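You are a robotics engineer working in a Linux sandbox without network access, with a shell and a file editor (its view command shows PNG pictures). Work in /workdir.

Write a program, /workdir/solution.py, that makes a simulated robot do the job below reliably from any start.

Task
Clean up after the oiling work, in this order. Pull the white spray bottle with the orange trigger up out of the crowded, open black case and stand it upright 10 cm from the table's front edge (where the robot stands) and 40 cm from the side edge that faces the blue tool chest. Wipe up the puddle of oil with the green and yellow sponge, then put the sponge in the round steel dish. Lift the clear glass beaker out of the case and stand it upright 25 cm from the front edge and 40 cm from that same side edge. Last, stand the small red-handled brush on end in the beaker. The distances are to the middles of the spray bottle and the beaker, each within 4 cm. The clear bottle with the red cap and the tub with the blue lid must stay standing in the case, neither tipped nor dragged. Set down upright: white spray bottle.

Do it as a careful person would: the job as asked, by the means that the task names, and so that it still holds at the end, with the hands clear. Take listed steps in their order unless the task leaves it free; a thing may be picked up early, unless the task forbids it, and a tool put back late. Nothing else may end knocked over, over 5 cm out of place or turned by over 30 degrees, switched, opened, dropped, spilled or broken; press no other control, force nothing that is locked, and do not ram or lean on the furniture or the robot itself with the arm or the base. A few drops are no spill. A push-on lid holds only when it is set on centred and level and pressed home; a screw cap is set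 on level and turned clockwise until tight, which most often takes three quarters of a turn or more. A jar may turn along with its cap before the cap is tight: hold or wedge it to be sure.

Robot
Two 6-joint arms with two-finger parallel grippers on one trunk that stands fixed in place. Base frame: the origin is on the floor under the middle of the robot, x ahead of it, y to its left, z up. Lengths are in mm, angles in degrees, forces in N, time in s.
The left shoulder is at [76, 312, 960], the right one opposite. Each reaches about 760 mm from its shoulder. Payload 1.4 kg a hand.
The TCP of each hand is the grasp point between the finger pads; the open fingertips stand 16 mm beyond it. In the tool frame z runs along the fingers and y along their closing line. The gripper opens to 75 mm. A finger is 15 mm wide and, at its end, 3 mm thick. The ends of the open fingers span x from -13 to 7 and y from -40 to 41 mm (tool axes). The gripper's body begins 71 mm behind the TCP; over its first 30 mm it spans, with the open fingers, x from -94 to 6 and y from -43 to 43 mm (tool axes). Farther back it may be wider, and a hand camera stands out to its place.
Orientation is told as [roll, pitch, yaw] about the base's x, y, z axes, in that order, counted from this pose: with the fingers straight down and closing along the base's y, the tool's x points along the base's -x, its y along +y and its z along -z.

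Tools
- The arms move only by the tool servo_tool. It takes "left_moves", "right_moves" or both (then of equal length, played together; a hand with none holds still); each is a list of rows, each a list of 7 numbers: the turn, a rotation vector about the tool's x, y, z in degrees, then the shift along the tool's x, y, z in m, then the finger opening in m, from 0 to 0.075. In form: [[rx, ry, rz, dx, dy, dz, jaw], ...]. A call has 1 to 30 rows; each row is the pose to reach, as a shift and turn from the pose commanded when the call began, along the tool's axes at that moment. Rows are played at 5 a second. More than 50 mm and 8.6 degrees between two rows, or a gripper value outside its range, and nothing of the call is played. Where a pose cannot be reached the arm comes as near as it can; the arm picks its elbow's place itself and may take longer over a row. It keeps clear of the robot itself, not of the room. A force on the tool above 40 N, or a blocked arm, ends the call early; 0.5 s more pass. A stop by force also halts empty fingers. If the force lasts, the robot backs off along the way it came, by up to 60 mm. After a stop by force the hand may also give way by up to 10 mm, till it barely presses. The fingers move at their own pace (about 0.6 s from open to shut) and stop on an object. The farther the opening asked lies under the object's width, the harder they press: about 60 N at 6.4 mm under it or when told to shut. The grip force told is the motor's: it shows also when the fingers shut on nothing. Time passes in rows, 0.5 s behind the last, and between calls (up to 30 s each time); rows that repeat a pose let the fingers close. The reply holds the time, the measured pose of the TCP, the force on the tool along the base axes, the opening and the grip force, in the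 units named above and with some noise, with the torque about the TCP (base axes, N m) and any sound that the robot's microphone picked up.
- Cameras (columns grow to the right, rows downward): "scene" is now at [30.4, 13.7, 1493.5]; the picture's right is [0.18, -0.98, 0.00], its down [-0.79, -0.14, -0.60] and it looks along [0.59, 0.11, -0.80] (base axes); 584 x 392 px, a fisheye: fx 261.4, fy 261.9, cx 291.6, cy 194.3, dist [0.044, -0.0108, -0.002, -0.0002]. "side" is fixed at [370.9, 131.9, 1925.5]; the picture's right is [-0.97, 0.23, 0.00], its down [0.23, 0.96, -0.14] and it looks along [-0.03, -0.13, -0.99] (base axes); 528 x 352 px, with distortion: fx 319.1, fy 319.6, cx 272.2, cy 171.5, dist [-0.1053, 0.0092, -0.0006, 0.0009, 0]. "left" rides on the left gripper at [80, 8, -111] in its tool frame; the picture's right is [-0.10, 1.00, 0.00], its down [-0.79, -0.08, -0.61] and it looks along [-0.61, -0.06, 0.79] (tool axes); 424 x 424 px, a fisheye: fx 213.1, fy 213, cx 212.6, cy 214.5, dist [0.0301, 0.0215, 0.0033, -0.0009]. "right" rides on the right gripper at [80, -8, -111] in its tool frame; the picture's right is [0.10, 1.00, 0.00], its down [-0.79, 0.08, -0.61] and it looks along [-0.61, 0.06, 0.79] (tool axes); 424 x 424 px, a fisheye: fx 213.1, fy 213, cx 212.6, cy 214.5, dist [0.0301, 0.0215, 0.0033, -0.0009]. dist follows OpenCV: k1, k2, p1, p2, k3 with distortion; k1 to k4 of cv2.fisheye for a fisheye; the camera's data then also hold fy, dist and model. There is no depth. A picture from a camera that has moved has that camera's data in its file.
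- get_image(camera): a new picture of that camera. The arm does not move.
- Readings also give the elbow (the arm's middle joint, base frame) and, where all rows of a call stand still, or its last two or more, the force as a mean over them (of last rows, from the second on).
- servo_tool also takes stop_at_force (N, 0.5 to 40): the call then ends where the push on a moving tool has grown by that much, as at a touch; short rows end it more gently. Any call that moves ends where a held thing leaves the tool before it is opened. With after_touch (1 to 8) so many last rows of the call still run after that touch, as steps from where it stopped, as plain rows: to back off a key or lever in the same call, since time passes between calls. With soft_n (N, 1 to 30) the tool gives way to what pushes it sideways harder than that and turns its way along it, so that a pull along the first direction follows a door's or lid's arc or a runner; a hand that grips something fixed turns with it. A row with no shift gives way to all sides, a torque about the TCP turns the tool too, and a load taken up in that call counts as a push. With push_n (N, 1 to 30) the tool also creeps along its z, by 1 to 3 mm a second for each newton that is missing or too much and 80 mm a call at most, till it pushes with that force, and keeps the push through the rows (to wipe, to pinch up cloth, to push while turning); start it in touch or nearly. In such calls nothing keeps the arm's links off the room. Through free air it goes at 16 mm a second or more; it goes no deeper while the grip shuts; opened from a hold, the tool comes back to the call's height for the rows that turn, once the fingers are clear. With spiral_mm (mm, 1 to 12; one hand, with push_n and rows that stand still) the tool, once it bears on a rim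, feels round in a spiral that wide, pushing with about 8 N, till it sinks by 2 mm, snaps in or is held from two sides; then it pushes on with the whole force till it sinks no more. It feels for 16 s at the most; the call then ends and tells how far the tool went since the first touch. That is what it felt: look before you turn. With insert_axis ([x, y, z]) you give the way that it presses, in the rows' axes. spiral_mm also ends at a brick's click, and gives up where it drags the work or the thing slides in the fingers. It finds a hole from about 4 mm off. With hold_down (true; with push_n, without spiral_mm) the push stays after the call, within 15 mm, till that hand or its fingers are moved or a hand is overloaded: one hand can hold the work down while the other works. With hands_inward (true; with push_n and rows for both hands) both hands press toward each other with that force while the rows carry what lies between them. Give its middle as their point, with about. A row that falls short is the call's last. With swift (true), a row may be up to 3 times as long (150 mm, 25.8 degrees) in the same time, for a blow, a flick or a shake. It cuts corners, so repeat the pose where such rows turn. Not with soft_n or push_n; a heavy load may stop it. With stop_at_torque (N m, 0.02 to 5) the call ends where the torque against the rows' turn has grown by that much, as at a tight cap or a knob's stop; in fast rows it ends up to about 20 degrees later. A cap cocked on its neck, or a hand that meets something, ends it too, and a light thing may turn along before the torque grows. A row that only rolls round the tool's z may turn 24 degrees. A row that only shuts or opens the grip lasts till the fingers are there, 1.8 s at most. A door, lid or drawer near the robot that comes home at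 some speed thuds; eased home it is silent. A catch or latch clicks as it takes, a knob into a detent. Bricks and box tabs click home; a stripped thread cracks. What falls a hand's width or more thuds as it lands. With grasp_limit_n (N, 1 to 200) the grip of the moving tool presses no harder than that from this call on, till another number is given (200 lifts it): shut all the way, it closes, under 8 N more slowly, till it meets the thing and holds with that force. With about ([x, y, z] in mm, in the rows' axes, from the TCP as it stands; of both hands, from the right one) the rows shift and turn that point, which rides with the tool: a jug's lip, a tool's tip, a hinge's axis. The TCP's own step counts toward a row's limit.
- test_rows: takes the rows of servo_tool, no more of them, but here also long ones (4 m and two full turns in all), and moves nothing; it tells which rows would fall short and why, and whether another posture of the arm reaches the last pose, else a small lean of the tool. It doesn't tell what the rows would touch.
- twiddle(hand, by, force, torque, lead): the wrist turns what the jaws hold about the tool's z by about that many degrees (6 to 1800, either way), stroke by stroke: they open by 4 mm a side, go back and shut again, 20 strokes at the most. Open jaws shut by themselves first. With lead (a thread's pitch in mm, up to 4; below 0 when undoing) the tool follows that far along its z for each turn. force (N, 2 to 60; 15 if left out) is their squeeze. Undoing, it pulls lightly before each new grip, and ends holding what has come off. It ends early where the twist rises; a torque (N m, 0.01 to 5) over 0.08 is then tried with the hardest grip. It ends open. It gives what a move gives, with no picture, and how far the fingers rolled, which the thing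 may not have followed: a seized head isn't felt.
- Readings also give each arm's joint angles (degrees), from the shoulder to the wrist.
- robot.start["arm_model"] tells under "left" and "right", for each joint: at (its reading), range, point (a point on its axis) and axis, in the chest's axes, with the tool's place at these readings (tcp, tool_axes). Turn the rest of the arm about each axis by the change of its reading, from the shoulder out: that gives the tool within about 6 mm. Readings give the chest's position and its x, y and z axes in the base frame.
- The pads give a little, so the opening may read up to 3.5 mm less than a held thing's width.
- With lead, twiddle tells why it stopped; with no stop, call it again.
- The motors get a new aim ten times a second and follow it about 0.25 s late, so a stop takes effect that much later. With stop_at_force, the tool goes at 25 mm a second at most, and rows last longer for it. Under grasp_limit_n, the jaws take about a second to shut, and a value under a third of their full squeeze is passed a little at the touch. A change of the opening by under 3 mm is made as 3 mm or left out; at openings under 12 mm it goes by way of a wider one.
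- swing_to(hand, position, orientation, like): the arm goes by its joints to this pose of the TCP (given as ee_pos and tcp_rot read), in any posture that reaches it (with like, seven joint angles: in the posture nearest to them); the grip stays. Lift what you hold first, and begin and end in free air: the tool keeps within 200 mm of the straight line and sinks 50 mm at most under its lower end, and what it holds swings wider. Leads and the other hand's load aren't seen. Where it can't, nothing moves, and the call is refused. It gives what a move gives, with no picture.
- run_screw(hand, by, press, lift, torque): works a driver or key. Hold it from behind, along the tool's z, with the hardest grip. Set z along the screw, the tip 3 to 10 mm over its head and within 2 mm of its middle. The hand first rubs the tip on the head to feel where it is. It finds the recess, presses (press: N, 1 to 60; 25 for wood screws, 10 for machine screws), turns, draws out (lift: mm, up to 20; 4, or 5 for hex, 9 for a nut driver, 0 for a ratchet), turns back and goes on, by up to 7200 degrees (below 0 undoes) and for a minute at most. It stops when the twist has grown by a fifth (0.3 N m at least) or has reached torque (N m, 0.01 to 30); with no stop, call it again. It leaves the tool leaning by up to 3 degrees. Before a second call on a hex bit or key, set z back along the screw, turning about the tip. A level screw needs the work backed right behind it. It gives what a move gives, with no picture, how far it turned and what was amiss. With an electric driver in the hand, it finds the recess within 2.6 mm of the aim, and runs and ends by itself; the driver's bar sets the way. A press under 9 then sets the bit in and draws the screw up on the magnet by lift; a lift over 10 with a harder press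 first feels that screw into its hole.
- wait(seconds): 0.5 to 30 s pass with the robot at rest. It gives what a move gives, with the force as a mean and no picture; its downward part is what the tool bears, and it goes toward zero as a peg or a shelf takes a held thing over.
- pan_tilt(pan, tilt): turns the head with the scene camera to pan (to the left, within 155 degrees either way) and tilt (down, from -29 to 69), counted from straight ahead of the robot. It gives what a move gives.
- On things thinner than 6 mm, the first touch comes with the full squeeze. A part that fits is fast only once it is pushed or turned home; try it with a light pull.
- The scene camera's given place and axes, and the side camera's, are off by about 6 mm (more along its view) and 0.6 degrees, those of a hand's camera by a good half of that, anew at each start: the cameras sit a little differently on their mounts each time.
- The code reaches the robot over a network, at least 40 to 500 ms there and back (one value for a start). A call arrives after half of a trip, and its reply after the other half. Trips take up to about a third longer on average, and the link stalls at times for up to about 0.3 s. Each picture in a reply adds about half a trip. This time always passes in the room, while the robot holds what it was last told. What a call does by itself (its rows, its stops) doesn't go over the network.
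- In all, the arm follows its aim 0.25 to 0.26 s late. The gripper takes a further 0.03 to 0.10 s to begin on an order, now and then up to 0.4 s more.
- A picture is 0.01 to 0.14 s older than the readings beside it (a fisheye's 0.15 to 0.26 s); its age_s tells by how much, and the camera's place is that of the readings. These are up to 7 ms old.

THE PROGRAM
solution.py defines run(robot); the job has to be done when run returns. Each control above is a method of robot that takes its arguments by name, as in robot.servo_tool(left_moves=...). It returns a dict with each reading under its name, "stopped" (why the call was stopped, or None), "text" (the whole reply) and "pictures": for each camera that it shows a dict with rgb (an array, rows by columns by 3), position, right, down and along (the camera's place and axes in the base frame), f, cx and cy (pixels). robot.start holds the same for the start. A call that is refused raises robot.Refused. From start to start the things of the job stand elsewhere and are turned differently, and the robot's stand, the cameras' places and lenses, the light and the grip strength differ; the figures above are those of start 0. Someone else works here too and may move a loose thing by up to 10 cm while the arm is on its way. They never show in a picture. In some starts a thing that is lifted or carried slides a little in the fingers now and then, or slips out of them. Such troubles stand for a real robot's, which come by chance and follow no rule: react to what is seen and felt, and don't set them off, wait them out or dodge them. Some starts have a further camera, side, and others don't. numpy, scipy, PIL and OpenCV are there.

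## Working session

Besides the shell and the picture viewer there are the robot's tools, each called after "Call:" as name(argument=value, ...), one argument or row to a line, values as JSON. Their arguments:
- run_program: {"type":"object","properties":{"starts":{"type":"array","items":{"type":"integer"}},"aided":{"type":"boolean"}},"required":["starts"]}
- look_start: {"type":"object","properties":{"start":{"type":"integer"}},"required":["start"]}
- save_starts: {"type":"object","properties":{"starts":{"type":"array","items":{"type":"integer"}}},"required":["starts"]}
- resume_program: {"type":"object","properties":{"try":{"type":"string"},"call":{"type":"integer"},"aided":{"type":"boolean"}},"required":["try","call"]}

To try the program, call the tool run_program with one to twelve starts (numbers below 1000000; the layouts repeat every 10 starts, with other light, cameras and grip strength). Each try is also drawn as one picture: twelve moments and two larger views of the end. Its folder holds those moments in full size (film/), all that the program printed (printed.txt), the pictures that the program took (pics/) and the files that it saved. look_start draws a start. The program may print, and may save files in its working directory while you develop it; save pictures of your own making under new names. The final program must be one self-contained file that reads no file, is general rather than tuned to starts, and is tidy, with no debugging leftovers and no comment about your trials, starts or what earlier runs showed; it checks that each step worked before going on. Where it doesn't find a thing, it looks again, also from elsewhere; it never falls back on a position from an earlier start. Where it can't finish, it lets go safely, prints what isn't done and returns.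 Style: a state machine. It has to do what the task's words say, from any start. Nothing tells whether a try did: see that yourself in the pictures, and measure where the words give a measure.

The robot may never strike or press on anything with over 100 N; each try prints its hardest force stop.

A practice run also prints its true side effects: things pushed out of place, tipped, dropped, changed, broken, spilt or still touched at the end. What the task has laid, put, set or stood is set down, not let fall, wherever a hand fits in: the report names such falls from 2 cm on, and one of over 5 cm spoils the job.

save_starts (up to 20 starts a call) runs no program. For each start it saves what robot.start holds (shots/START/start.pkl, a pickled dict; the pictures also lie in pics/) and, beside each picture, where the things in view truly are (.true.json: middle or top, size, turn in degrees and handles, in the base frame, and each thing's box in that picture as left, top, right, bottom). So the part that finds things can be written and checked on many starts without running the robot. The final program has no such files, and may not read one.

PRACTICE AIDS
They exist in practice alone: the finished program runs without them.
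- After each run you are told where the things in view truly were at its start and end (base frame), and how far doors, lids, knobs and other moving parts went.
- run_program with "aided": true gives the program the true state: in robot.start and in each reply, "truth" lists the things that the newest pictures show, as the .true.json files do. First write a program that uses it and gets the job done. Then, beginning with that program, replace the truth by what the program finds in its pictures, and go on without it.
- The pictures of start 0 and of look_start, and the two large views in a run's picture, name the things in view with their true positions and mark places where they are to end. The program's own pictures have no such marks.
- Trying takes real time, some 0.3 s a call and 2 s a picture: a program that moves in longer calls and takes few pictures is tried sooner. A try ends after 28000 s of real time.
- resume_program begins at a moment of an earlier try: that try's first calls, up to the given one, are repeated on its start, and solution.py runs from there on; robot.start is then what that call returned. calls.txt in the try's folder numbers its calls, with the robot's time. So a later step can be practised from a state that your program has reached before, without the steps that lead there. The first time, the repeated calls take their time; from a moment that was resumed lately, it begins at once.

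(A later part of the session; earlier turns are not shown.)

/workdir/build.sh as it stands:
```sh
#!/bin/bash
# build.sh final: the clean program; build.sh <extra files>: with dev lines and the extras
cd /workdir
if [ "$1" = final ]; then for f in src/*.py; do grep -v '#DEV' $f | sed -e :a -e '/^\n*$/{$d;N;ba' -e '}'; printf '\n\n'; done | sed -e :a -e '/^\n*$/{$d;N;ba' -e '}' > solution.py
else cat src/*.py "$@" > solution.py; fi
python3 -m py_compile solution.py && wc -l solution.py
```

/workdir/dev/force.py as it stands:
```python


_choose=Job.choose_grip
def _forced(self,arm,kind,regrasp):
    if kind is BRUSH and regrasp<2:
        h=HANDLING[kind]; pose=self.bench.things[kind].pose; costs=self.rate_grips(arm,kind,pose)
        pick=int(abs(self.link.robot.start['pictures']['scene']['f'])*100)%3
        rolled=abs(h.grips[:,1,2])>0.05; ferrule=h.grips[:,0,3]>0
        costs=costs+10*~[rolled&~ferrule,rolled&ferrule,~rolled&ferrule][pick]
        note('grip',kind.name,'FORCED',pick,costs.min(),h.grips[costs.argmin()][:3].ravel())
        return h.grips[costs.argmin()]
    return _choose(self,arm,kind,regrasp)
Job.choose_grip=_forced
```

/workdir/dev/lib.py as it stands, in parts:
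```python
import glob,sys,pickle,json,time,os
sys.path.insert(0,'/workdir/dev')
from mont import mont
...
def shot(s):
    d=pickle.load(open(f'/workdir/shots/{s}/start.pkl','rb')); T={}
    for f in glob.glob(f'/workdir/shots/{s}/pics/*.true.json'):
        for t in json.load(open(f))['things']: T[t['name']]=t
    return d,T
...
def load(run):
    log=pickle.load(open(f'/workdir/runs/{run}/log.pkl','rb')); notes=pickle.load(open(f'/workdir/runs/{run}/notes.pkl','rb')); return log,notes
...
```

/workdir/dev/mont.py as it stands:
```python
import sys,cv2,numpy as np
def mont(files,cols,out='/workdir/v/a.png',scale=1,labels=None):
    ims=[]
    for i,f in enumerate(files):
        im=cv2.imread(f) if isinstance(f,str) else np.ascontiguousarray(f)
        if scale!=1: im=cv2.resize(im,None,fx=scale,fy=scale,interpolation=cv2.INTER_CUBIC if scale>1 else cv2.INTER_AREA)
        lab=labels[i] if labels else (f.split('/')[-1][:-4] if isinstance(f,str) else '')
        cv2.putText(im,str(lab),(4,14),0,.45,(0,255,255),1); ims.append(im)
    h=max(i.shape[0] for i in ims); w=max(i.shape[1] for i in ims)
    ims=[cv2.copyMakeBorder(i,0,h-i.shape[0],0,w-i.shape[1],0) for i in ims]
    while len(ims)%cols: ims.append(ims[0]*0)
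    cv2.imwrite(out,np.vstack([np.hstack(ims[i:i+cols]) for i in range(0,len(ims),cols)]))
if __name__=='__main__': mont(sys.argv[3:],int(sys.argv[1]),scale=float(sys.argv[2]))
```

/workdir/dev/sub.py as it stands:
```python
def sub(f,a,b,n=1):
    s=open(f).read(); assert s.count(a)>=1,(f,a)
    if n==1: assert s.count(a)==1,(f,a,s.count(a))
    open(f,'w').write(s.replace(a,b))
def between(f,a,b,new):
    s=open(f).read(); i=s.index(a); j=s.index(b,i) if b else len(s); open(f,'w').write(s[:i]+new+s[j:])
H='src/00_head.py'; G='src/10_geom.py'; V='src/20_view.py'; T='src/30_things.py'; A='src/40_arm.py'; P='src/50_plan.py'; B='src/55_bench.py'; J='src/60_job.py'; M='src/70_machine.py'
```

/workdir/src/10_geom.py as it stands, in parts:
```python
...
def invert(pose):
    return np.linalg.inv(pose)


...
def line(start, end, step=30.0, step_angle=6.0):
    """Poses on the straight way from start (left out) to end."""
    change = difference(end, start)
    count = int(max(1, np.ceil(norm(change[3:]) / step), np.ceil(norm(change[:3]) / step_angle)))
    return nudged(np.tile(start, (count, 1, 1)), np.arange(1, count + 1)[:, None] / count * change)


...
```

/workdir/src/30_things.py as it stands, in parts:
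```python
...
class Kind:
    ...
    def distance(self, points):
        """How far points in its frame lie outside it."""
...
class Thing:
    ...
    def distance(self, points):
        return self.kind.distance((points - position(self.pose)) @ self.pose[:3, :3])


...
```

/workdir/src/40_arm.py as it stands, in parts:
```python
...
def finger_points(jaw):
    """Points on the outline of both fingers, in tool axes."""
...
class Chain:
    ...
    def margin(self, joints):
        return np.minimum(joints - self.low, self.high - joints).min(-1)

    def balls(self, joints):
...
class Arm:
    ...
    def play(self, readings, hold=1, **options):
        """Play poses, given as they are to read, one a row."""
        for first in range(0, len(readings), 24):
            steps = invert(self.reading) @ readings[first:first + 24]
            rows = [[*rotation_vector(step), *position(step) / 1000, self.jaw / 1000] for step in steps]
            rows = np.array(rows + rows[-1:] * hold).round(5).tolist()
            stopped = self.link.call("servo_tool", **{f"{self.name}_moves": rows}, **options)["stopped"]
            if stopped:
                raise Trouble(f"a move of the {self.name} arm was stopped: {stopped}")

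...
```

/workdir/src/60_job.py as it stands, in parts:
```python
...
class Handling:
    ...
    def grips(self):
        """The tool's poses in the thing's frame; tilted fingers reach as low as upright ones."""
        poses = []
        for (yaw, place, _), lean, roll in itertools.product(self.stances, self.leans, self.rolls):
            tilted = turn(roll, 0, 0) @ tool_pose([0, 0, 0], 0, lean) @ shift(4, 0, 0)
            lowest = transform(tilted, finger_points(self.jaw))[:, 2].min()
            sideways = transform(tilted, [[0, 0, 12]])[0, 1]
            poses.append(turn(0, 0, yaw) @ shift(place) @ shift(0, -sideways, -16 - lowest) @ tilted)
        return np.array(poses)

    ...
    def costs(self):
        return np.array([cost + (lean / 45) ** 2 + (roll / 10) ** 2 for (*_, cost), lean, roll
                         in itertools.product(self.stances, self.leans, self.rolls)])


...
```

```bash
cd /workdir && export OMP_NUM_THREADS=1 OPENBLAS_NUM_THREADS=1; cat > /tmp/a.py <<'E'
import sys; sys.path.insert(0,'/workdir/dev')
from lib import *
for run,idx in (('018_start64',[148,149,150,151,263,264,265,298,299,300]),('017_start57',[239,240,241]),('018_start67',[246,247])):
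    log,notes=load(run)
    for i in idx:
        n,k,r=log[i]
        print(run,i,np.array(r['right_joint angles']),'elbow',np.round(r['right_elbow']),'F',r['right_ft_force'],'M',r['right_moment'],'row',np.array(k['right_moves'][-1])*[1,1,1,1000,1000,1000,1000])
        if r['stopped']: print('   ',r['text'][:330].replace('\n',' | '))
E
python3 /tmp/a.py
```

```text
018_start64 148 [10.6 62.7  0.  40.  51.5 89.6 -1.1] elbow [ 310. -253. 1081.] F [-7.3, -1.9, -1.3] M [0.0, -0.07, 0.01] row [ 0.   0.3  0.1 -4.2 -0.9 -9.4 75. ]
018_start64 149 [10.6 63.9  0.  33.9 56.8 89.6 -1.1] elbow [ 313. -253. 1076.] F [-13.1, -2.2, -1.0] M [0.03, -0.05, 0.01] row [ -0.    0.3   0.   -6.9  -0.7 -12.6  75. ]
018_start64 150 [10.5 67.4  0.  29.1 62.8 89.6 -1.1] elbow [ 319. -252. 1061.] F [2.5, 0.1, -2.2] M [-0.02, 0.09, 0.0] row [ -0.   -0.1   0.   -6.2  -0.3 -10.3  75. ]
    t: 248.9 | left_ee_pos: [181.4, 558.6, 1092.0] | left_tcp_rot: [0.9, -29.8, 64.4] | left_ft_force: [0.5, 0.7, 0.2] | left_moment: [-0.02, 0.0, -0.02] | left_finger_gap: 74.8 | left_finger_force: 0.0 | left_joint angles: [-64.3, -10.1, 0.0, 89.9, 70.4, 90.9, 0.1] | left_elbow: [49.0, 276.1, 1220.1] | right_ee_pos: [608.5, -197.5, 852.9] | right_tcp_
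018_start64 151 [  7.4  31.1   0.   77.6  37.4  82.7 -12.1] elbow [ 215. -280. 1186.] F [11.0, 1.6, 1.5] M [-0.04, 0.13, -0.04] row [  -4.   -13.9   -9.6   18.   -16.1 -102.7   75. ]
018_start64 263 [26.4 57.3  0.  27.2 72.5 91.1  4.3] elbow [ 277. -192. 1103.] F [-9.1, -5.6, -3.8] M [0.08, -0.03, -0.01] row [  4.3  -3.  -28.1 -65.7  17.7 -81.3  75. ]
018_start64 264 [26.7 59.   0.  26.6 71.3 91.   4.3] elbow [ 280. -189. 1096.] F [-4.2, -2.2, -4.3] M [0.17, -0.41, 0.0] row [-0.4  1.9 -0.2  6.6  1.9  5.  75. ]
018_start64 265 [26.6 61.7  0.  27.9 71.6 91.   4.2] elbow [ 286. -187. 1085.] F [4.3, 2.2, -1.0] M [-0.01, 0.0, -0.04] row [-0.2  2.1  0.   8.2 -1.2 -7.2 75. ]
    t: 449.1 | left_ee_pos: [190.7, 559.7, 1087.2] | left_tcp_rot: [-0.4, -30.0, 63.8] | left_ft_force: [0.1, -0.6, -0.2] | left_moment: [-0.02, 0.04, -0.01] | left_finger_gap: 75.0 | left_finger_force: 0.0 | left_joint angles: [-63.5, -9.6, 0.0, 90.7, 68.9, 89.7, 0.2] | left_elbow: [48.9, 279.0, 1219.9] | right_ee_pos: [536.5, -61.2, 905.7] | right_tc
018_start64 298 [26.7 58.   0.  24.  73.7 91.1  4.3] elbow [ 278. -190. 1100.] F [-9.1, -5.1, -3.0] M [0.14, -0.19, -0.03] row [  4.4  -2.5 -28.7 -68.1  17.2 -81.1  75. ]
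018_start64 299 [27.  59.7  0.  25.2 69.9 91.   4.3] elbow [ 281. -187. 1093.] F [-13.9, -6.9, -5.8] M [0.4, -0.76, 0.02] row [-0.1  3.3 -0.2 13.6  1.4 11.4 75. ]
018_start64 300 [27.  61.9  0.  28.8 69.9 91.2  4.3] elbow [ 285. -185. 1084.] F [8.1, 3.5, -0.5] M [0.04, -0.06, -0.01] row [ 0.1  4.3  0.1 17.6 -2.2 -9.6 75. ]
    t: 517.6 | left_ee_pos: [189.4, 560.1, 1089.6] | left_tcp_rot: [0.2, -29.3, 63.6] | left_ft_force: [-0.8, -0.5, 0.1] | left_moment: [-0.02, -0.01, 0.02] | left_finger_gap: 75.0 | left_finger_force: 0.0 | left_joint angles: [-63.4, -8.7, 0.0, 89.2, 70.3, 90.3, 0.2] | left_elbow: [50.9, 281.8, 1221.0] | right_ee_pos: [538.7, -56.1, 899.8] | right_tcp
017_start57 239 [ 24.8  83.7   0.   19.2  78.2  98.3 -53.2] elbow [ 316. -182.  989.] F [-11.6, -4.2, 4.6] M [0.4, -0.21, -0.1] row [-1.7  0.9 -0.5  0.1  4.  19.1 55. ]
017_start57 240 [ 24.8  81.7   0.   23.   77.1  98.1 -53.2] elbow [ 315. -182.  998.] F [-10.1, -5.0, 1.1] M [0.16, -0.48, -0.08] row [-1.8  0.7 -0.5  4.2  7.5 -1.1 55. ]
017_start57 241 [ 24.8  81.9   0.   22.8  76.3  98.  -53.3] elbow [ 315. -182.  997.] F [-25.7, -12.7, 4.0] M [0.42, -0.37, 0.0] row [-1.1  0.6 -0.2  2.2  3.8  0.1 55. ]
    t: 357.3 | left_ee_pos: [180.8, 558.1, 1091.9] | left_tcp_rot: [-0.2, -29.9, 64.8] | left_ft_force: [-0.4, 0.4, -0.4] | left_moment: [0.01, 0.0, -0.02] | left_finger_gap: 75.0 | left_finger_force: 0.0 | left_joint angles: [-65.1, -10.3, 0.0, 90.1, 70.3, 89.6, -0.2] | left_elbow: [48.8, 275.0, 1220.0] | right_ee_pos: [541.1, -141.3, 759.7] | right_t
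018_start67 246 [ 25.5  74.6   0.   28.3  79.9  98.  -55.6] elbow [ 308. -182. 1030.] F [-9.9, -5.0, -1.1] M [0.14, -0.19, 0.0] row [-1.9  1.4 -0.3  3.5  7.1 11.1  0. ]
018_start67 247 [ 18.6  65.5   0.   21.3  68.2  85.7 -52.4] elbow [ 307. -217. 1069.] F [-8.0, -2.4, -3.2] M [-0.02, -0.02, 0.03] row [   7.1  -78.3  -16.9 -235.2    0.6 -237.7    0. ]
```

```bash
cd /workdir && export OMP_NUM_THREADS=1 OPENBLAS_NUM_THREADS=1; cat > dev/edit1.py <<'E'
from sub import *
sub(A,'''        return np.minimum(joints - self.low, self.high - joints).min(-1)
''','''        """How far the joints are from their limits; the elbow is to keep more distance."""
        return (np.minimum(joints - self.low, self.high - joints) * [1, 1, 0.4, 1, 1, 1]).min(-1)
''')
sub(A,'''        for first in range(0, len(readings), 24):
            steps = invert(self.reading) @ readings[first:first + 24]
''','''        for first in range(0, len(readings), 22):
            run_up = line(self.reading, readings[first], 45, 8)
            steps = invert(self.reading) @ np.concatenate([run_up, readings[first + 1:first + 22]])
''')
sub(J,'''        """The tool's poses in the thing's frame; tilted fingers reach as low as upright ones."""''','''        """The tool's poses in the thing's frame; tilted fingers shut as low as upright ones."""''')
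sub(J,"finger_points(self.jaw))[:, 2].min()","finger_points(10))[:, 2].min()")
sub(J,"(lean / 45) ** 2 + (roll / 10) ** 2 for","(lean / 45) ** 2 + (roll / 7) ** 2 for")
sub('dev/force.py',"pick=int(abs(self.link.robot.start['pictures']['scene']['f'])*100)%3","pick=int(abs(sum(self.link.robot.start['left_joint angles']))*10+.5)%3")
E
python3 dev/edit1.py; ./build.sh dev/wrap.py dev/force.py; python3 - <<'E'
import sys; sys.path.insert(0,'/workdir/dev')
from lib import *
for s in list(range(50,60))+list(range(70,80)):
    d,T=shot(s); print(s,int(abs(sum(d['left_joint angles']))*10+.5)%3,end='; ')
E
```

```text
1973 solution.py
50 1; 51 1; 52 2; 53 2; 54 2; 55 1; 56 2; 57 1; 58 2; 59 1; 70 0; 71 1; 72 0; 73 2; 74 1; 75 0; 76 2; 77 1; 78 2; 79 0; 
```

Call:
run_program(
  starts=[51,53,54,55,58,59,70,72,75,77],
  aided=true,
)

```text
start 51: the program ran to its end; ended at 454 s after 287 calls; force stops 0; side effects: none; picture: runs/019_start51/film.png
truly, at the start (base frame, mm): degreaser bottle middle [350.0, 243.0, 855.0], turned -90.0 degrees; table front top [400.0, 534.0, 740.0], turned -90.0 degrees; white spirit bottle middle [427.0, 305.0, 864.0], turned -90.0 degrees; grease tub middle [353.0, 338.0, 766.0], turned -90.0 degrees; sponge middle [406.0, -257.0, 756.0]; parts dish middle [640.0, -282.0, 761.0], turned -103.0 degrees; measuring beaker middle [426.0, 192.0, 790.0], turned -90.0 degrees; grease brush middle [506.0, -118.0, 746.0], turned 7.0 degrees; degreaser bottle trigger middle [350.0, 274.0, 923.0], turned to -0.0 degrees (shut 0.0, open 20.0); lid middle [427.0, 305.0, 978.0], turned -90.0 degrees; zip case middle [390.0, 260.0, 754.0], turned 0.0 degrees; grease lid middle [353.0, 338.0, 788.0], turned -90.0 degrees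; zip slider middle [293.0, 365.0, 765.0], slid to 197.0 (shut 0.0, open 197.0); case lid middle [572.0, 260.0, 774.0], turned to 170.0 degrees (shut 0.0, open 170.0)
truly, at the end (base frame, mm): degreaser bottle middle [348.0, 47.0, 852.0], turned -90.0 degrees; table front top [400.0, 534.0, 740.0], turned -90.0 degrees; white spirit bottle middle [427.0, 305.0, 864.0], turned -90.0 degrees; grease tub middle [353.0, 338.0, 766.0], turned -90.0 degrees; sponge middle [643.0, -285.0, 770.0]; parts dish middle [640.0, -282.0, 761.0], turned -103.0 degrees; measuring beaker middle [503.0, 43.0, 787.0], turned -148.0 degrees; grease brush middle [510.0, 41.0, 827.0], turned 90.0 degrees; lid middle [427.0, 305.0, 978.0], turned -90.0 degrees; grease lid middle [353.0, 338.0, 788.0], turned -90.0 degrees
truly, parts that move: degreaser bottle trigger turns from 0 (shut) to 20 (open) degrees: -0 at the start, -0 to -0 on the way, -0 at the end; zip slider slides from 0 (shut) to 197 (open) mm: 197 at the start, 197 to 197 on the way, 197 at the end; case lid turns from 0 (shut) to 170 (open) degrees: 170 at the start, 170 to 170 on the way, 170 at the end; cut-off lever turns from 0 (shut) to 26 (open) degrees: -0 at the start, -0 to -0 on the way, -0 at the end

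start 53: the program ran to its end; ended at 477 s after 285 calls; force stops 0; side effects: none; picture: runs/019_start53/film.png
truly, at the start (base frame, mm): degreaser bottle middle [350.0, 243.0, 855.0], turned -90.0 degrees; table front top [400.0, 534.0, 740.0], turned -90.0 degrees; white spirit bottle middle [427.0, 305.0, 864.0], turned -90.0 degrees; grease tub middle [353.0, 338.0, 766.0], turned -90.0 degrees; sponge middle [362.0, -302.0, 756.0]; parts dish middle [554.0, -263.0, 761.0], turned 174.0 degrees; measuring beaker middle [434.0, 215.0, 790.0], turned 176.0 degrees; grease brush middle [507.0, -74.0, 746.0], turned 158.0 degrees; lid middle [427.0, 305.0, 978.0], turned -90.0 degrees; degreaser bottle trigger middle [350.0, 274.0, 923.0], turned to -0.0 degrees (shut 0.0, open 20.0); zip slider middle [293.0, 365.0, 765.0], slid to 197.0 (shut 0.0, open 197.0); grease lid middle [353.0, 338.0, 788.0], turned -90.0 degrees; zip case middle [390.0, 260.0, 754.0], turned 0.0 degrees; case lid middle [572.0, 260.0, 774.0], turned to 170.0 degrees (shut 0.0, open 170.0)
truly, at the end (base frame, mm): degreaser bottle middle [347.0, 44.0, 852.0], turned -90.0 degrees; table front top [400.0, 534.0, 740.0], turned -90.0 degrees; white spirit bottle middle [427.0, 305.0, 864.0], turned -90.0 degrees; grease tub middle [353.0, 338.0, 766.0], turned -90.0 degrees; sponge middle [559.0, -264.0, 770.0]; parts dish middle [554.0, -263.0, 761.0], turned 174.0 degrees; measuring beaker middle [500.0, 34.0, 787.0], turned 142.0 degrees; grease brush middle [497.0, 51.0, 818.0], turned -87.0 degrees; lid middle [427.0, 305.0, 978.0], turned -90.0 degrees; grease lid middle [353.0, 338.0, 788.0], turned -90.0 degrees
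truly, parts that move: degreaser bottle trigger turns from 0 (shut) to 20 (open) degrees: -0 at the start, -0 to -0 on the way, -0 at the end; zip slider slides from 0 (shut) to 197 (open) mm: 197 at the start, 197 to 197 on the way, 197 at the end; case lid turns from 0 (shut) to 170 (open) degrees: 170 at the start, 170 to 170 on the way, 170 at the end; cut-off lever turns from 0 (shut) to 26 (open) degrees: -0 at the start, -0 to -0 on the way, -0 at the end; parts scale tare button slides from 0 (shut) to 2 (open) mm: -0 at the start, -0 to -0 on the way, -0 at the end; minus key slides from 0 (shut) to 2 (open) mm: -0 at the start, -0 to -0 on the way, -0 at the end

start 54: the program ran to its end; ended at 466 s after 279 calls; force stops 0; side effects: none; picture: runs/019_start54/film.png
truly, at the start (base frame, mm): degreaser bottle middle [400.0, 243.0, 855.0], turned -90.0 degrees; table front top [450.0, 534.0, 740.0], turned -90.0 degrees; white spirit bottle middle [477.0, 305.0, 864.0], turned -90.0 degrees; grease tub middle [403.0, 338.0, 766.0], turned -90.0 degrees; sponge middle [349.0, -253.0, 756.0]; parts dish middle [620.0, -199.0, 761.0], turned -162.0 degrees; measuring beaker middle [476.0, 192.0, 790.0], turned -90.0 degrees; grease brush middle [557.0, -68.0, 746.0], turned 4.0 degrees; degreaser bottle trigger middle [400.0, 274.0, 923.0], turned to -0.0 degrees (shut 0.0, open 20.0); lid middle [477.0, 305.0, 978.0], turned -90.0 degrees; zip slider middle [343.0, 365.0, 765.0], slid to 197.0 (shut 0.0, open 197.0); grease lid middle [403.0, 338.0, 788.0], turned -90.0 degrees; zip case middle [440.0, 260.0, 754.0], turned 0.0 degrees
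truly, at the end (base frame, mm): degreaser bottle middle [397.0, 48.0, 852.0], turned -75.0 degrees; table front top [450.0, 534.0, 740.0], turned -90.0 degrees; white spirit bottle middle [477.0, 305.0, 864.0], turned -90.0 degrees; grease tub middle [403.0, 338.0, 766.0], turned -90.0 degrees; sponge middle [622.0, -198.0, 770.0]; parts dish middle [620.0, -199.0, 761.0], turned -162.0 degrees; measuring beaker middle [554.0, 40.0, 787.0], turned -124.0 degrees; grease brush middle [558.0, 37.0, 827.0], turned 75.0 degrees; lid middle [477.0, 305.0, 978.0], turned -90.0 degrees; grease lid middle [403.0, 338.0, 788.0], turned -90.0 degrees
truly, parts that move: degreaser bottle trigger turns from 0 (shut) to 20 (open) degrees: -0 at the start, -0 to -0 on the way, -0 at the end; zip slider slides from 0 (shut) to 197 (open) mm: 197 at the start, 197 to 197 on the way, 197 at the end; case lid turns from 0 (shut) to 170 (open) degrees: 170 at the start, 170 to 170 on the way, 170 at the end; cut-off lever turns from 0 (shut) to 26 (open) degrees: -0 at the start, -0 to -0 on the way, -0 at the end; parts scale tare button slides from 0 (shut) to 2 (open) mm: -0 at the start, -0 to -0 on the way, -0 at the end

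start 55: the program ran to its end; ended at 480 s after 280 calls; force stops 0; side effects: none; picture: runs/019_start55/film.png
truly, at the start (base frame, mm): degreaser bottle middle [400.0, 243.0, 855.0], turned -90.0 degrees; table front top [450.0, 534.0, 740.0], turned -90.0 degrees; white spirit bottle middle [477.0, 305.0, 864.0], turned -90.0 degrees; grease tub middle [403.0, 338.0, 766.0], turned -90.0 degrees; sponge middle [470.0, -262.0, 756.0]; parts dish middle [612.0, -302.0, 761.0], turned 180.0 degrees; measuring beaker middle [476.0, 192.0, 790.0], turned -90.0 degrees; grease brush middle [542.0, -54.0, 746.0], turned 9.0 degrees; degreaser bottle trigger middle [400.0, 274.0, 923.0], turned to -0.0 degrees (shut 0.0, open 20.0); lid middle [477.0, 305.0, 978.0], turned -90.0 degrees; grease lid middle [403.0, 338.0, 788.0], turned -90.0 degrees; zip case middle [440.0, 260.0, 754.0], turned 0.0 degrees; zip slider middle [343.0, 365.0, 765.0], slid to 197.0 (shut 0.0, open 197.0)
truly, at the end (base frame, mm): degreaser bottle middle [393.0, 52.0, 852.0], turned -59.0 degrees; table front top [450.0, 534.0, 740.0], turned -90.0 degrees; white spirit bottle middle [477.0, 305.0, 864.0], turned -90.0 degrees; grease tub middle [403.0, 338.0, 766.0], turned -90.0 degrees; sponge middle [617.0, -305.0, 770.0]; parts dish middle [612.0, -302.0, 761.0], turned 180.0 degrees; measuring beaker middle [550.0, 40.0, 787.0], turned -117.0 degrees; grease brush middle [555.0, 39.0, 827.0], turned 56.0 degrees; lid middle [477.0, 305.0, 978.0], turned -90.0 degrees; grease lid middle [403.0, 338.0, 788.0], turned -90.0 degrees
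truly, parts that move: degreaser bottle trigger turns from 0 (shut) to 20 (open) degrees: -0 at the start, -0 to -0 on the way, -0 at the end; zip slider slides from 0 (shut) to 197 (open) mm: 197 at the start, 197 to 197 on the way, 197 at the end; case lid turns from 0 (shut) to 170 (open) degrees: 170 at the start, 170 to 170 on the way, 170 at the end; cut-off lever turns from 0 (shut) to 26 (open) degrees: -0 at the start, -0 to -0 on the way, -0 at the end; parts scale tare button slides from 0 (shut) to 2 (open) mm: -0 at the start, -0 to -0 on the way, -0 at the end

start 58: the program ran to its end; ended at 507 s after 279 calls; force stops 0; side effects: none; picture: runs/019_start58/film.png
truly, at the start (base frame, mm): degreaser bottle middle [400.0, 243.0, 855.0], turned -90.0 degrees; table front top [450.0, 534.0, 740.0], turned -90.0 degrees; white spirit bottle middle [477.0, 305.0, 864.0], turned -90.0 degrees; grease tub middle [403.0, 338.0, 766.0], turned -90.0 degrees; sponge middle [339.0, -263.0, 756.0]; parts dish middle [702.0, -284.0, 761.0], turned -176.0 degrees; measuring beaker middle [476.0, 192.0, 790.0], turned -90.0 degrees; grease brush middle [549.0, -159.0, 746.0], turned -96.0 degrees; degreaser bottle trigger middle [400.0, 274.0, 923.0], turned to -0.0 degrees (shut 0.0, open 20.0); lid middle [477.0, 305.0, 978.0], turned -90.0 degrees; grease lid middle [403.0, 338.0, 788.0], turned -90.0 degrees; zip case middle [440.0, 260.0, 754.0], turned 0.0 degrees; zip slider middle [343.0, 365.0, 765.0], slid to 197.0 (shut 0.0, open 197.0)
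truly, at the end (base frame, mm): degreaser bottle middle [396.0, 43.0, 852.0], turned -60.0 degrees; table front top [450.0, 534.0, 740.0], turned -90.0 degrees; white spirit bottle middle [477.0, 305.0, 864.0], turned -90.0 degrees; grease tub middle [403.0, 338.0, 766.0], turned -90.0 degrees; sponge middle [707.0, -285.0, 770.0]; parts dish middle [702.0, -284.0, 761.0], turned -176.0 degrees; measuring beaker middle [552.0, 39.0, 787.0], turned -118.0 degrees; grease brush middle [556.0, 33.0, 827.0], turned 90.0 degrees; lid middle [477.0, 305.0, 978.0], turned -90.0 degrees; grease lid middle [403.0, 338.0, 788.0], turned -90.0 degrees
truly, parts that move: degreaser bottle trigger turns from 0 (shut) to 20 (open) degrees: -0 at the start, -0 to -0 on the way, -0 at the end; zip slider slides from 0 (shut) to 197 (open) mm: 197 at the start, 197 to 197 on the way, 197 at the end; case lid turns from 0 (shut) to 170 (open) degrees: 170 at the start, 170 to 170 on the way, 170 at the end; cut-off lever turns from 0 (shut) to 26 (open) degrees: -0 at the start, -0 to -0 on the way, -0 at the end; parts scale tare button slides from 0 (shut) to 2 (open) mm: -0 at the start, -0 to -0 on the way, -0 at the end

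start 59: the program ran to its end; ended at 452 s after 269 calls; force stops 0; side effects: none; picture: runs/019_start59/film.png
truly, at the start (base frame, mm): degreaser bottle middle [350.0, 293.0, 855.0], turned -90.0 degrees; table front top [400.0, 584.0, 740.0], turned -90.0 degrees; white spirit bottle middle [426.0, 355.0, 864.0], turned -90.0 degrees; grease tub middle [353.0, 388.0, 766.0], turned -90.0 degrees; sponge middle [413.0, -269.0, 756.0]; parts dish middle [553.0, -175.0, 761.0], turned 91.0 degrees; measuring beaker middle [426.0, 242.0, 790.0], turned -90.0 degrees; grease brush middle [494.0, -35.0, 746.0], turned 160.0 degrees; degreaser bottle trigger middle [350.0, 324.0, 923.0], turned to -0.0 degrees (shut 0.0, open 20.0); lid middle [426.0, 355.0, 978.0], turned -90.0 degrees; zip slider middle [293.0, 415.0, 765.0], slid to 197.0 (shut 0.0, open 197.0); grease lid middle [353.0, 388.0, 788.0], turned -90.0 degrees; zip case middle [390.0, 310.0, 754.0], turned 0.0 degrees; cut-off lever middle [720.0, -81.0, 750.0], turned to -0.0 degrees (shut 0.0, open 26.0); cut-off brake middle [668.0, -8.0, 756.0], turned -90.0 degrees
truly, at the end (base frame, mm): degreaser bottle middle [347.0, 98.0, 852.0], turned -75.0 degrees; table front top [400.0, 584.0, 740.0], turned -90.0 degrees; white spirit bottle middle [426.0, 355.0, 864.0], turned -90.0 degrees; grease tub middle [353.0, 388.0, 766.0], turned -90.0 degrees; sponge middle [554.0, -174.0, 770.0]; parts dish middle [553.0, -175.0, 761.0], turned 91.0 degrees; measuring beaker middle [500.0, 89.0, 787.0], turned -124.0 degrees; grease brush middle [505.0, 87.0, 827.0], turned 61.0 degrees; lid middle [426.0, 355.0, 978.0], turned -90.0 degrees; grease lid middle [353.0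, 388.0, 788.0], turned -90.0 degrees
truly, parts that move: degreaser bottle trigger turns from 0 (shut) to 20 (open) degrees: -0 at the start, -0 to -0 on the way, -0 at the end; zip slider slides from 0 (shut) to 197 (open) mm: 197 at the start, 197 to 197 on the way, 197 at the end; cut-off lever turns from 0 (shut) to 26 (open) degrees: -0 at the start, -0 to -0 on the way, -0 at the end; case lid turns from 0 (shut) to 170 (open) degrees: 170 at the start, 170 to 170 on the way, 170 at the end

start 70: the program ran to its end; ended at 406 s after 241 calls; force stops 0; side effects: none; picture: runs/019_start70/film.png
truly, at the start (base frame, mm): degreaser bottle middle [400.0, 293.0, 855.0], turned -90.0 degrees; table front top [450.0, 584.0, 740.0], turned -90.0 degrees; white spirit bottle middle [477.0, 355.0, 864.0], turned -90.0 degrees; grease tub middle [403.0, 388.0, 766.0], turned -90.0 degrees; sponge middle [415.0, -268.0, 756.0]; parts dish middle [664.0, -245.0, 761.0], turned -85.0 degrees; measuring beaker middle [476.0, 242.0, 790.0], turned -90.0 degrees; grease brush middle [535.0, -56.0, 746.0], turned 100.0 degrees; degreaser bottle trigger middle [400.0, 324.0, 923.0], turned to -0.0 degrees (shut 0.0, open 20.0); lid middle [477.0, 355.0, 978.0], turned -90.0 degrees; zip slider middle [343.0, 415.0, 765.0], slid to 197.0 (shut 0.0, open 197.0); grease lid middle [403.0, 388.0, 788.0], turned -90.0 degrees; zip case middle [440.0, 310.0, 754.0], turned 0.0 degrees
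truly, at the end (base frame, mm): degreaser bottle middle [401.0, 95.0, 852.0], turned -90.0 degrees; table front top [450.0, 584.0, 740.0], turned -90.0 degrees; white spirit bottle middle [477.0, 355.0, 864.0], turned -90.0 degrees; grease tub middle [403.0, 388.0, 766.0], turned -90.0 degrees; sponge middle [665.0, -247.0, 770.0]; parts dish middle [664.0, -245.0, 761.0], turned -85.0 degrees; measuring beaker middle [552.0, 86.0, 787.0], turned -121.0 degrees; grease brush middle [563.0, 98.0, 818.0], turned -138.0 degrees; degreaser bottle trigger middle [401.0, 126.0, 920.0], turned to -0.0 degrees (shut 0.0, open 20.0); cut-off brake middle [718.0, -8.0, 756.0], turned -90.0 degrees; case lid middle [622.0, 310.0, 774.0], turned to 170.0 degrees (shut 0.0, open 170.0); zip case middle [440.0, 310.0, 754.0], turned 0.0 degrees; cut-off lever middle [770.0, -81.0, 750.0], turned to -0.0 degrees (shut 0.0, open 26.0); lid middle [477.0, 355.0, 978.0], turned -90.0 degrees; brake lead middle [834.0, -13.0, 742.0]; grease lid middle [403.0, 388.0, 788.0], turned -90.0 degrees
truly, parts that move: degreaser bottle trigger turns from 0 (shut) to 20 (open) degrees: -0 at the start, -0 to -0 on the way, -0 at the end; zip slider slides from 0 (shut) to 197 (open) mm: 197 at the start, 197 to 197 on the way, 197 at the end; case lid turns from 0 (shut) to 170 (open) degrees: 170 at the start, 170 to 170 on the way, 170 at the end; cut-off lever turns from 0 (shut) to 26 (open) degrees: -0 at the start, -0 to -0 on the way, -0 at the end
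Trying to stand the brush in the beaker: the right arm has no clear way.
Trying to stand the brush in the beaker: the right arm has no clear way.
Trying to stand the brush in the beaker: the right arm has no clear way.
Trying to stand the brush in the beaker: the right arm has no clear way.
Trying to stand the brush in the beaker: the right arm has no clear way.
Trying to stand the brush in the beaker: the right arm has no clear way.
Trying to let go safely: the right arm has no clear way.
Trying to let go safely: the right arm has no clear way.
Not done: stand the brush in the beaker.
Not done: check that all of it still holds.

start 72: the program ran to its end; ended at 468 s after 290 calls; force stops 0; side effects: none; picture: runs/019_start72/film.png
truly, at the start (base frame, mm): degreaser bottle middle [350.0, 243.0, 855.0], turned -90.0 degrees; table front top [400.0, 534.0, 740.0], turned -90.0 degrees; white spirit bottle middle [427.0, 305.0, 864.0], turned -90.0 degrees; grease tub middle [353.0, 338.0, 766.0], turned -90.0 degrees; sponge middle [335.0, -306.0, 756.0]; parts dish middle [546.0, -290.0, 761.0], turned -79.0 degrees; measuring beaker middle [426.0, 192.0, 790.0], turned -90.0 degrees; grease brush middle [516.0, -104.0, 746.0], turned -26.0 degrees; degreaser bottle trigger middle [350.0, 274.0, 923.0], turned to -0.0 degrees (shut 0.0, open 20.0); lid middle [427.0, 305.0, 978.0], turned -90.0 degrees; grease lid middle [353.0, 338.0, 788.0], turned -90.0 degrees; zip slider middle [293.0, 365.0, 765.0], slid to 197.0 (shut 0.0, open 197.0); zip case middle [390.0, 260.0, 754.0], turned 0.0 degrees; case lid middle [572.0, 260.0, 774.0], turned to 170.0 degrees (shut 0.0, open 170.0)
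truly, at the end (base frame, mm): degreaser bottle middle [349.0, 51.0, 852.0], turned -90.0 degrees; table front top [400.0, 534.0, 740.0], turned -90.0 degrees; white spirit bottle middle [427.0, 305.0, 864.0], turned -90.0 degrees; grease tub middle [353.0, 338.0, 766.0], turned -90.0 degrees; sponge middle [543.0, -294.0, 770.0]; parts dish middle [546.0, -290.0, 761.0], turned -79.0 degrees; measuring beaker middle [504.0, 44.0, 787.0], turned -146.0 degrees; grease brush middle [505.0, 45.0, 827.0], turned 60.0 degrees; lid middle [427.0, 305.0, 978.0], turned -90.0 degrees; grease lid middle [353.0, 338.0, 788.0], turned -90.0 degrees
truly, parts that move: degreaser bottle trigger turns from 0 (shut) to 20 (open) degrees: -0 at the start, -0 to -0 on the way, -0 at the end; zip slider slides from 0 (shut) to 197 (open) mm: 197 at the start, 197 to 197 on the way, 197 at the end; case lid turns from 0 (shut) to 170 (open) degrees: 170 at the start, 170 to 170 on the way, 170 at the end; cut-off lever turns from 0 (shut) to 26 (open) degrees: -0 at the start, -0 to -0 on the way, -0 at the end

start 75: the program ran to its end; ended at 468 s after 290 calls; force stops 0; side effects: none; picture: runs/019_start75/film.png
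truly, at the start (base frame, mm): degreaser bottle middle [400.0, 243.0, 855.0], turned -90.0 degrees; table front top [450.0, 534.0, 740.0], turned -90.0 degrees; white spirit bottle middle [477.0, 305.0, 864.0], turned -90.0 degrees; grease tub middle [403.0, 338.0, 766.0], turned -90.0 degrees; sponge middle [470.0, -262.0, 756.0]; parts dish middle [612.0, -302.0, 761.0], turned 180.0 degrees; measuring beaker middle [476.0, 192.0, 790.0], turned -90.0 degrees; grease brush middle [542.0, -54.0, 746.0], turned 9.0 degrees; degreaser bottle trigger middle [400.0, 274.0, 923.0], turned to -0.0 degrees (shut 0.0, open 20.0); lid middle [477.0, 305.0, 978.0], turned -90.0 degrees; zip slider middle [343.0, 365.0, 765.0], slid to 197.0 (shut 0.0, open 197.0); grease lid middle [403.0, 338.0, 788.0], turned -90.0 degrees; zip case middle [440.0, 260.0, 754.0], turned 0.0 degrees
truly, at the end (base frame, mm): degreaser bottle middle [389.0, 51.0, 852.0], turned -60.0 degrees; table front top [450.0, 534.0, 740.0], turned -90.0 degrees; white spirit bottle middle [477.0, 305.0, 864.0], turned -90.0 degrees; grease tub middle [403.0, 338.0, 766.0], turned -90.0 degrees; sponge middle [617.0, -306.0, 770.0]; parts dish middle [612.0, -302.0, 761.0], turned 180.0 degrees; measuring beaker middle [550.0, 39.0, 787.0], turned -105.0 degrees; grease brush middle [554.0, 37.0, 827.0], turned 60.0 degrees; lid middle [477.0, 305.0, 978.0], turned -90.0 degrees; grease lid middle [403.0, 338.0, 788.0], turned -90.0 degrees
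truly, parts that move: degreaser bottle trigger turns from 0 (shut) to 20 (open) degrees: -0 at the start, -0 to -0 on the way, -0 at the end; zip slider slides from 0 (shut) to 197 (open) mm: 197 at the start, 197 to 197 on the way, 197 at the end; case lid turns from 0 (shut) to 170 (open) degrees: 170 at the start, 170 to 170 on the way, 170 at the end; cut-off lever turns from 0 (shut) to 26 (open) degrees: -0 at the start, -0 to -0 on the way, -0 at the end
Trying to stand the brush in the beaker: a move of the right arm was stopped: stopped in row 6 (right hand): the held thing left the tool; the commanded pose is now the measured one.

start 77: the program ran to its end; ended at 503 s after 287 calls; force stops 0; side effects: none; picture: runs/019_start77/film.png
truly, at the start (base frame, mm): degreaser bottle middle [450.0, 243.0, 855.0], turned -90.0 degrees; table front top [500.0, 534.0, 740.0], turned -90.0 degrees; white spirit bottle middle [527.0, 305.0, 864.0], turned -90.0 degrees; grease tub middle [453.0, 338.0, 766.0], turned -90.0 degrees; sponge middle [484.0, -319.0, 756.0]; parts dish middle [654.0, -268.0, 761.0], turned 106.0 degrees; measuring beaker middle [526.0, 192.0, 790.0], turned -90.0 degrees; grease brush middle [596.0, -112.0, 746.0], turned -157.0 degrees; degreaser bottle trigger middle [450.0, 274.0, 923.0], turned to -0.0 degrees (shut 0.0, open 20.0); lid middle [527.0, 305.0, 978.0], turned -90.0 degrees; zip slider middle [393.0, 365.0, 765.0], slid to 197.0 (shut 0.0, open 197.0); grease lid middle [453.0, 338.0, 788.0], turned -90.0 degrees; zip case middle [490.0, 260.0, 754.0], turned 0.0 degrees
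truly, at the end (base frame, mm): degreaser bottle middle [445.0, 46.0, 852.0], turned -76.0 degrees; table front top [500.0, 534.0, 740.0], turned -90.0 degrees; white spirit bottle middle [527.0, 305.0, 864.0], turned -90.0 degrees; grease tub middle [453.0, 338.0, 766.0], turned -90.0 degrees; sponge middle [662.0, -268.0, 770.0]; parts dish middle [654.0, -268.0, 761.0], turned 106.0 degrees; measuring beaker middle [600.0, 37.0, 787.0], turned -92.0 degrees; grease brush middle [607.0, 33.0, 827.0], turned 81.0 degrees; lid middle [527.0, 305.0, 978.0], turned -90.0 degrees
truly, parts that move: degreaser bottle trigger turns from 0 (shut) to 20 (open) degrees: -0 at the start, -0 to -0 on the way, -0 at the end; zip slider slides from 0 (shut) to 197 (open) mm: 197 at the start, 197 to 197 on the way, 197 at the end; case lid turns from 0 (shut) to 170 (open) degrees: 170 at the start, 170 to 170 on the way, 170 at the end; cut-off lever turns from 0 (shut) to 26 (open) degrees: -0 at the start, -0 to -0 on the way, -0 at the end
```

```bash
cd /workdir && ls && wc -l src/* && cat build.sh && ls runs | tail -30
```

```text
__pycache__
build.sh
dev
pics
runs
shots
solution.py
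src
start0
v
   24 src/00_head.py
  105 src/10_geom.py
  314 src/20_view.py
  275 src/30_things.py
  325 src/40_arm.py
  100 src/50_plan.py
  149 src/55_bench.py
  449 src/60_job.py
  180 src/70_machine.py
 1921 total
#!/bin/bash
# build.sh final: the clean program; build.sh <extra files>: with dev lines and the extras
cd /workdir
if [ "$1" = final ]; then for f in src/*.py; do grep -v '#DEV' $f | sed -e :a -e '/^\n*$/{$d;N;ba' -e '}'; printf '\n\n'; done | sed -e :a -e '/^\n*$/{$d;N;ba' -e '}' > solution.py
else cat src/*.py "$@" > solution.py; fi
python3 -m py_compile solution.py && wc -l solution.py
017_start102
017_start106
017_start46
017_start48
017_start49
017_start57
017_start72
017_start81
017_start89
017_start95
018_start60
018_start61
018_start62
018_start63
018_start64
018_start65
018_start66
018_start67
018_start68
018_start69
019_start51
019_start53
019_start54
019_start55
019_start58
019_start59
019_start70
019_start72
019_start75
019_start77
```

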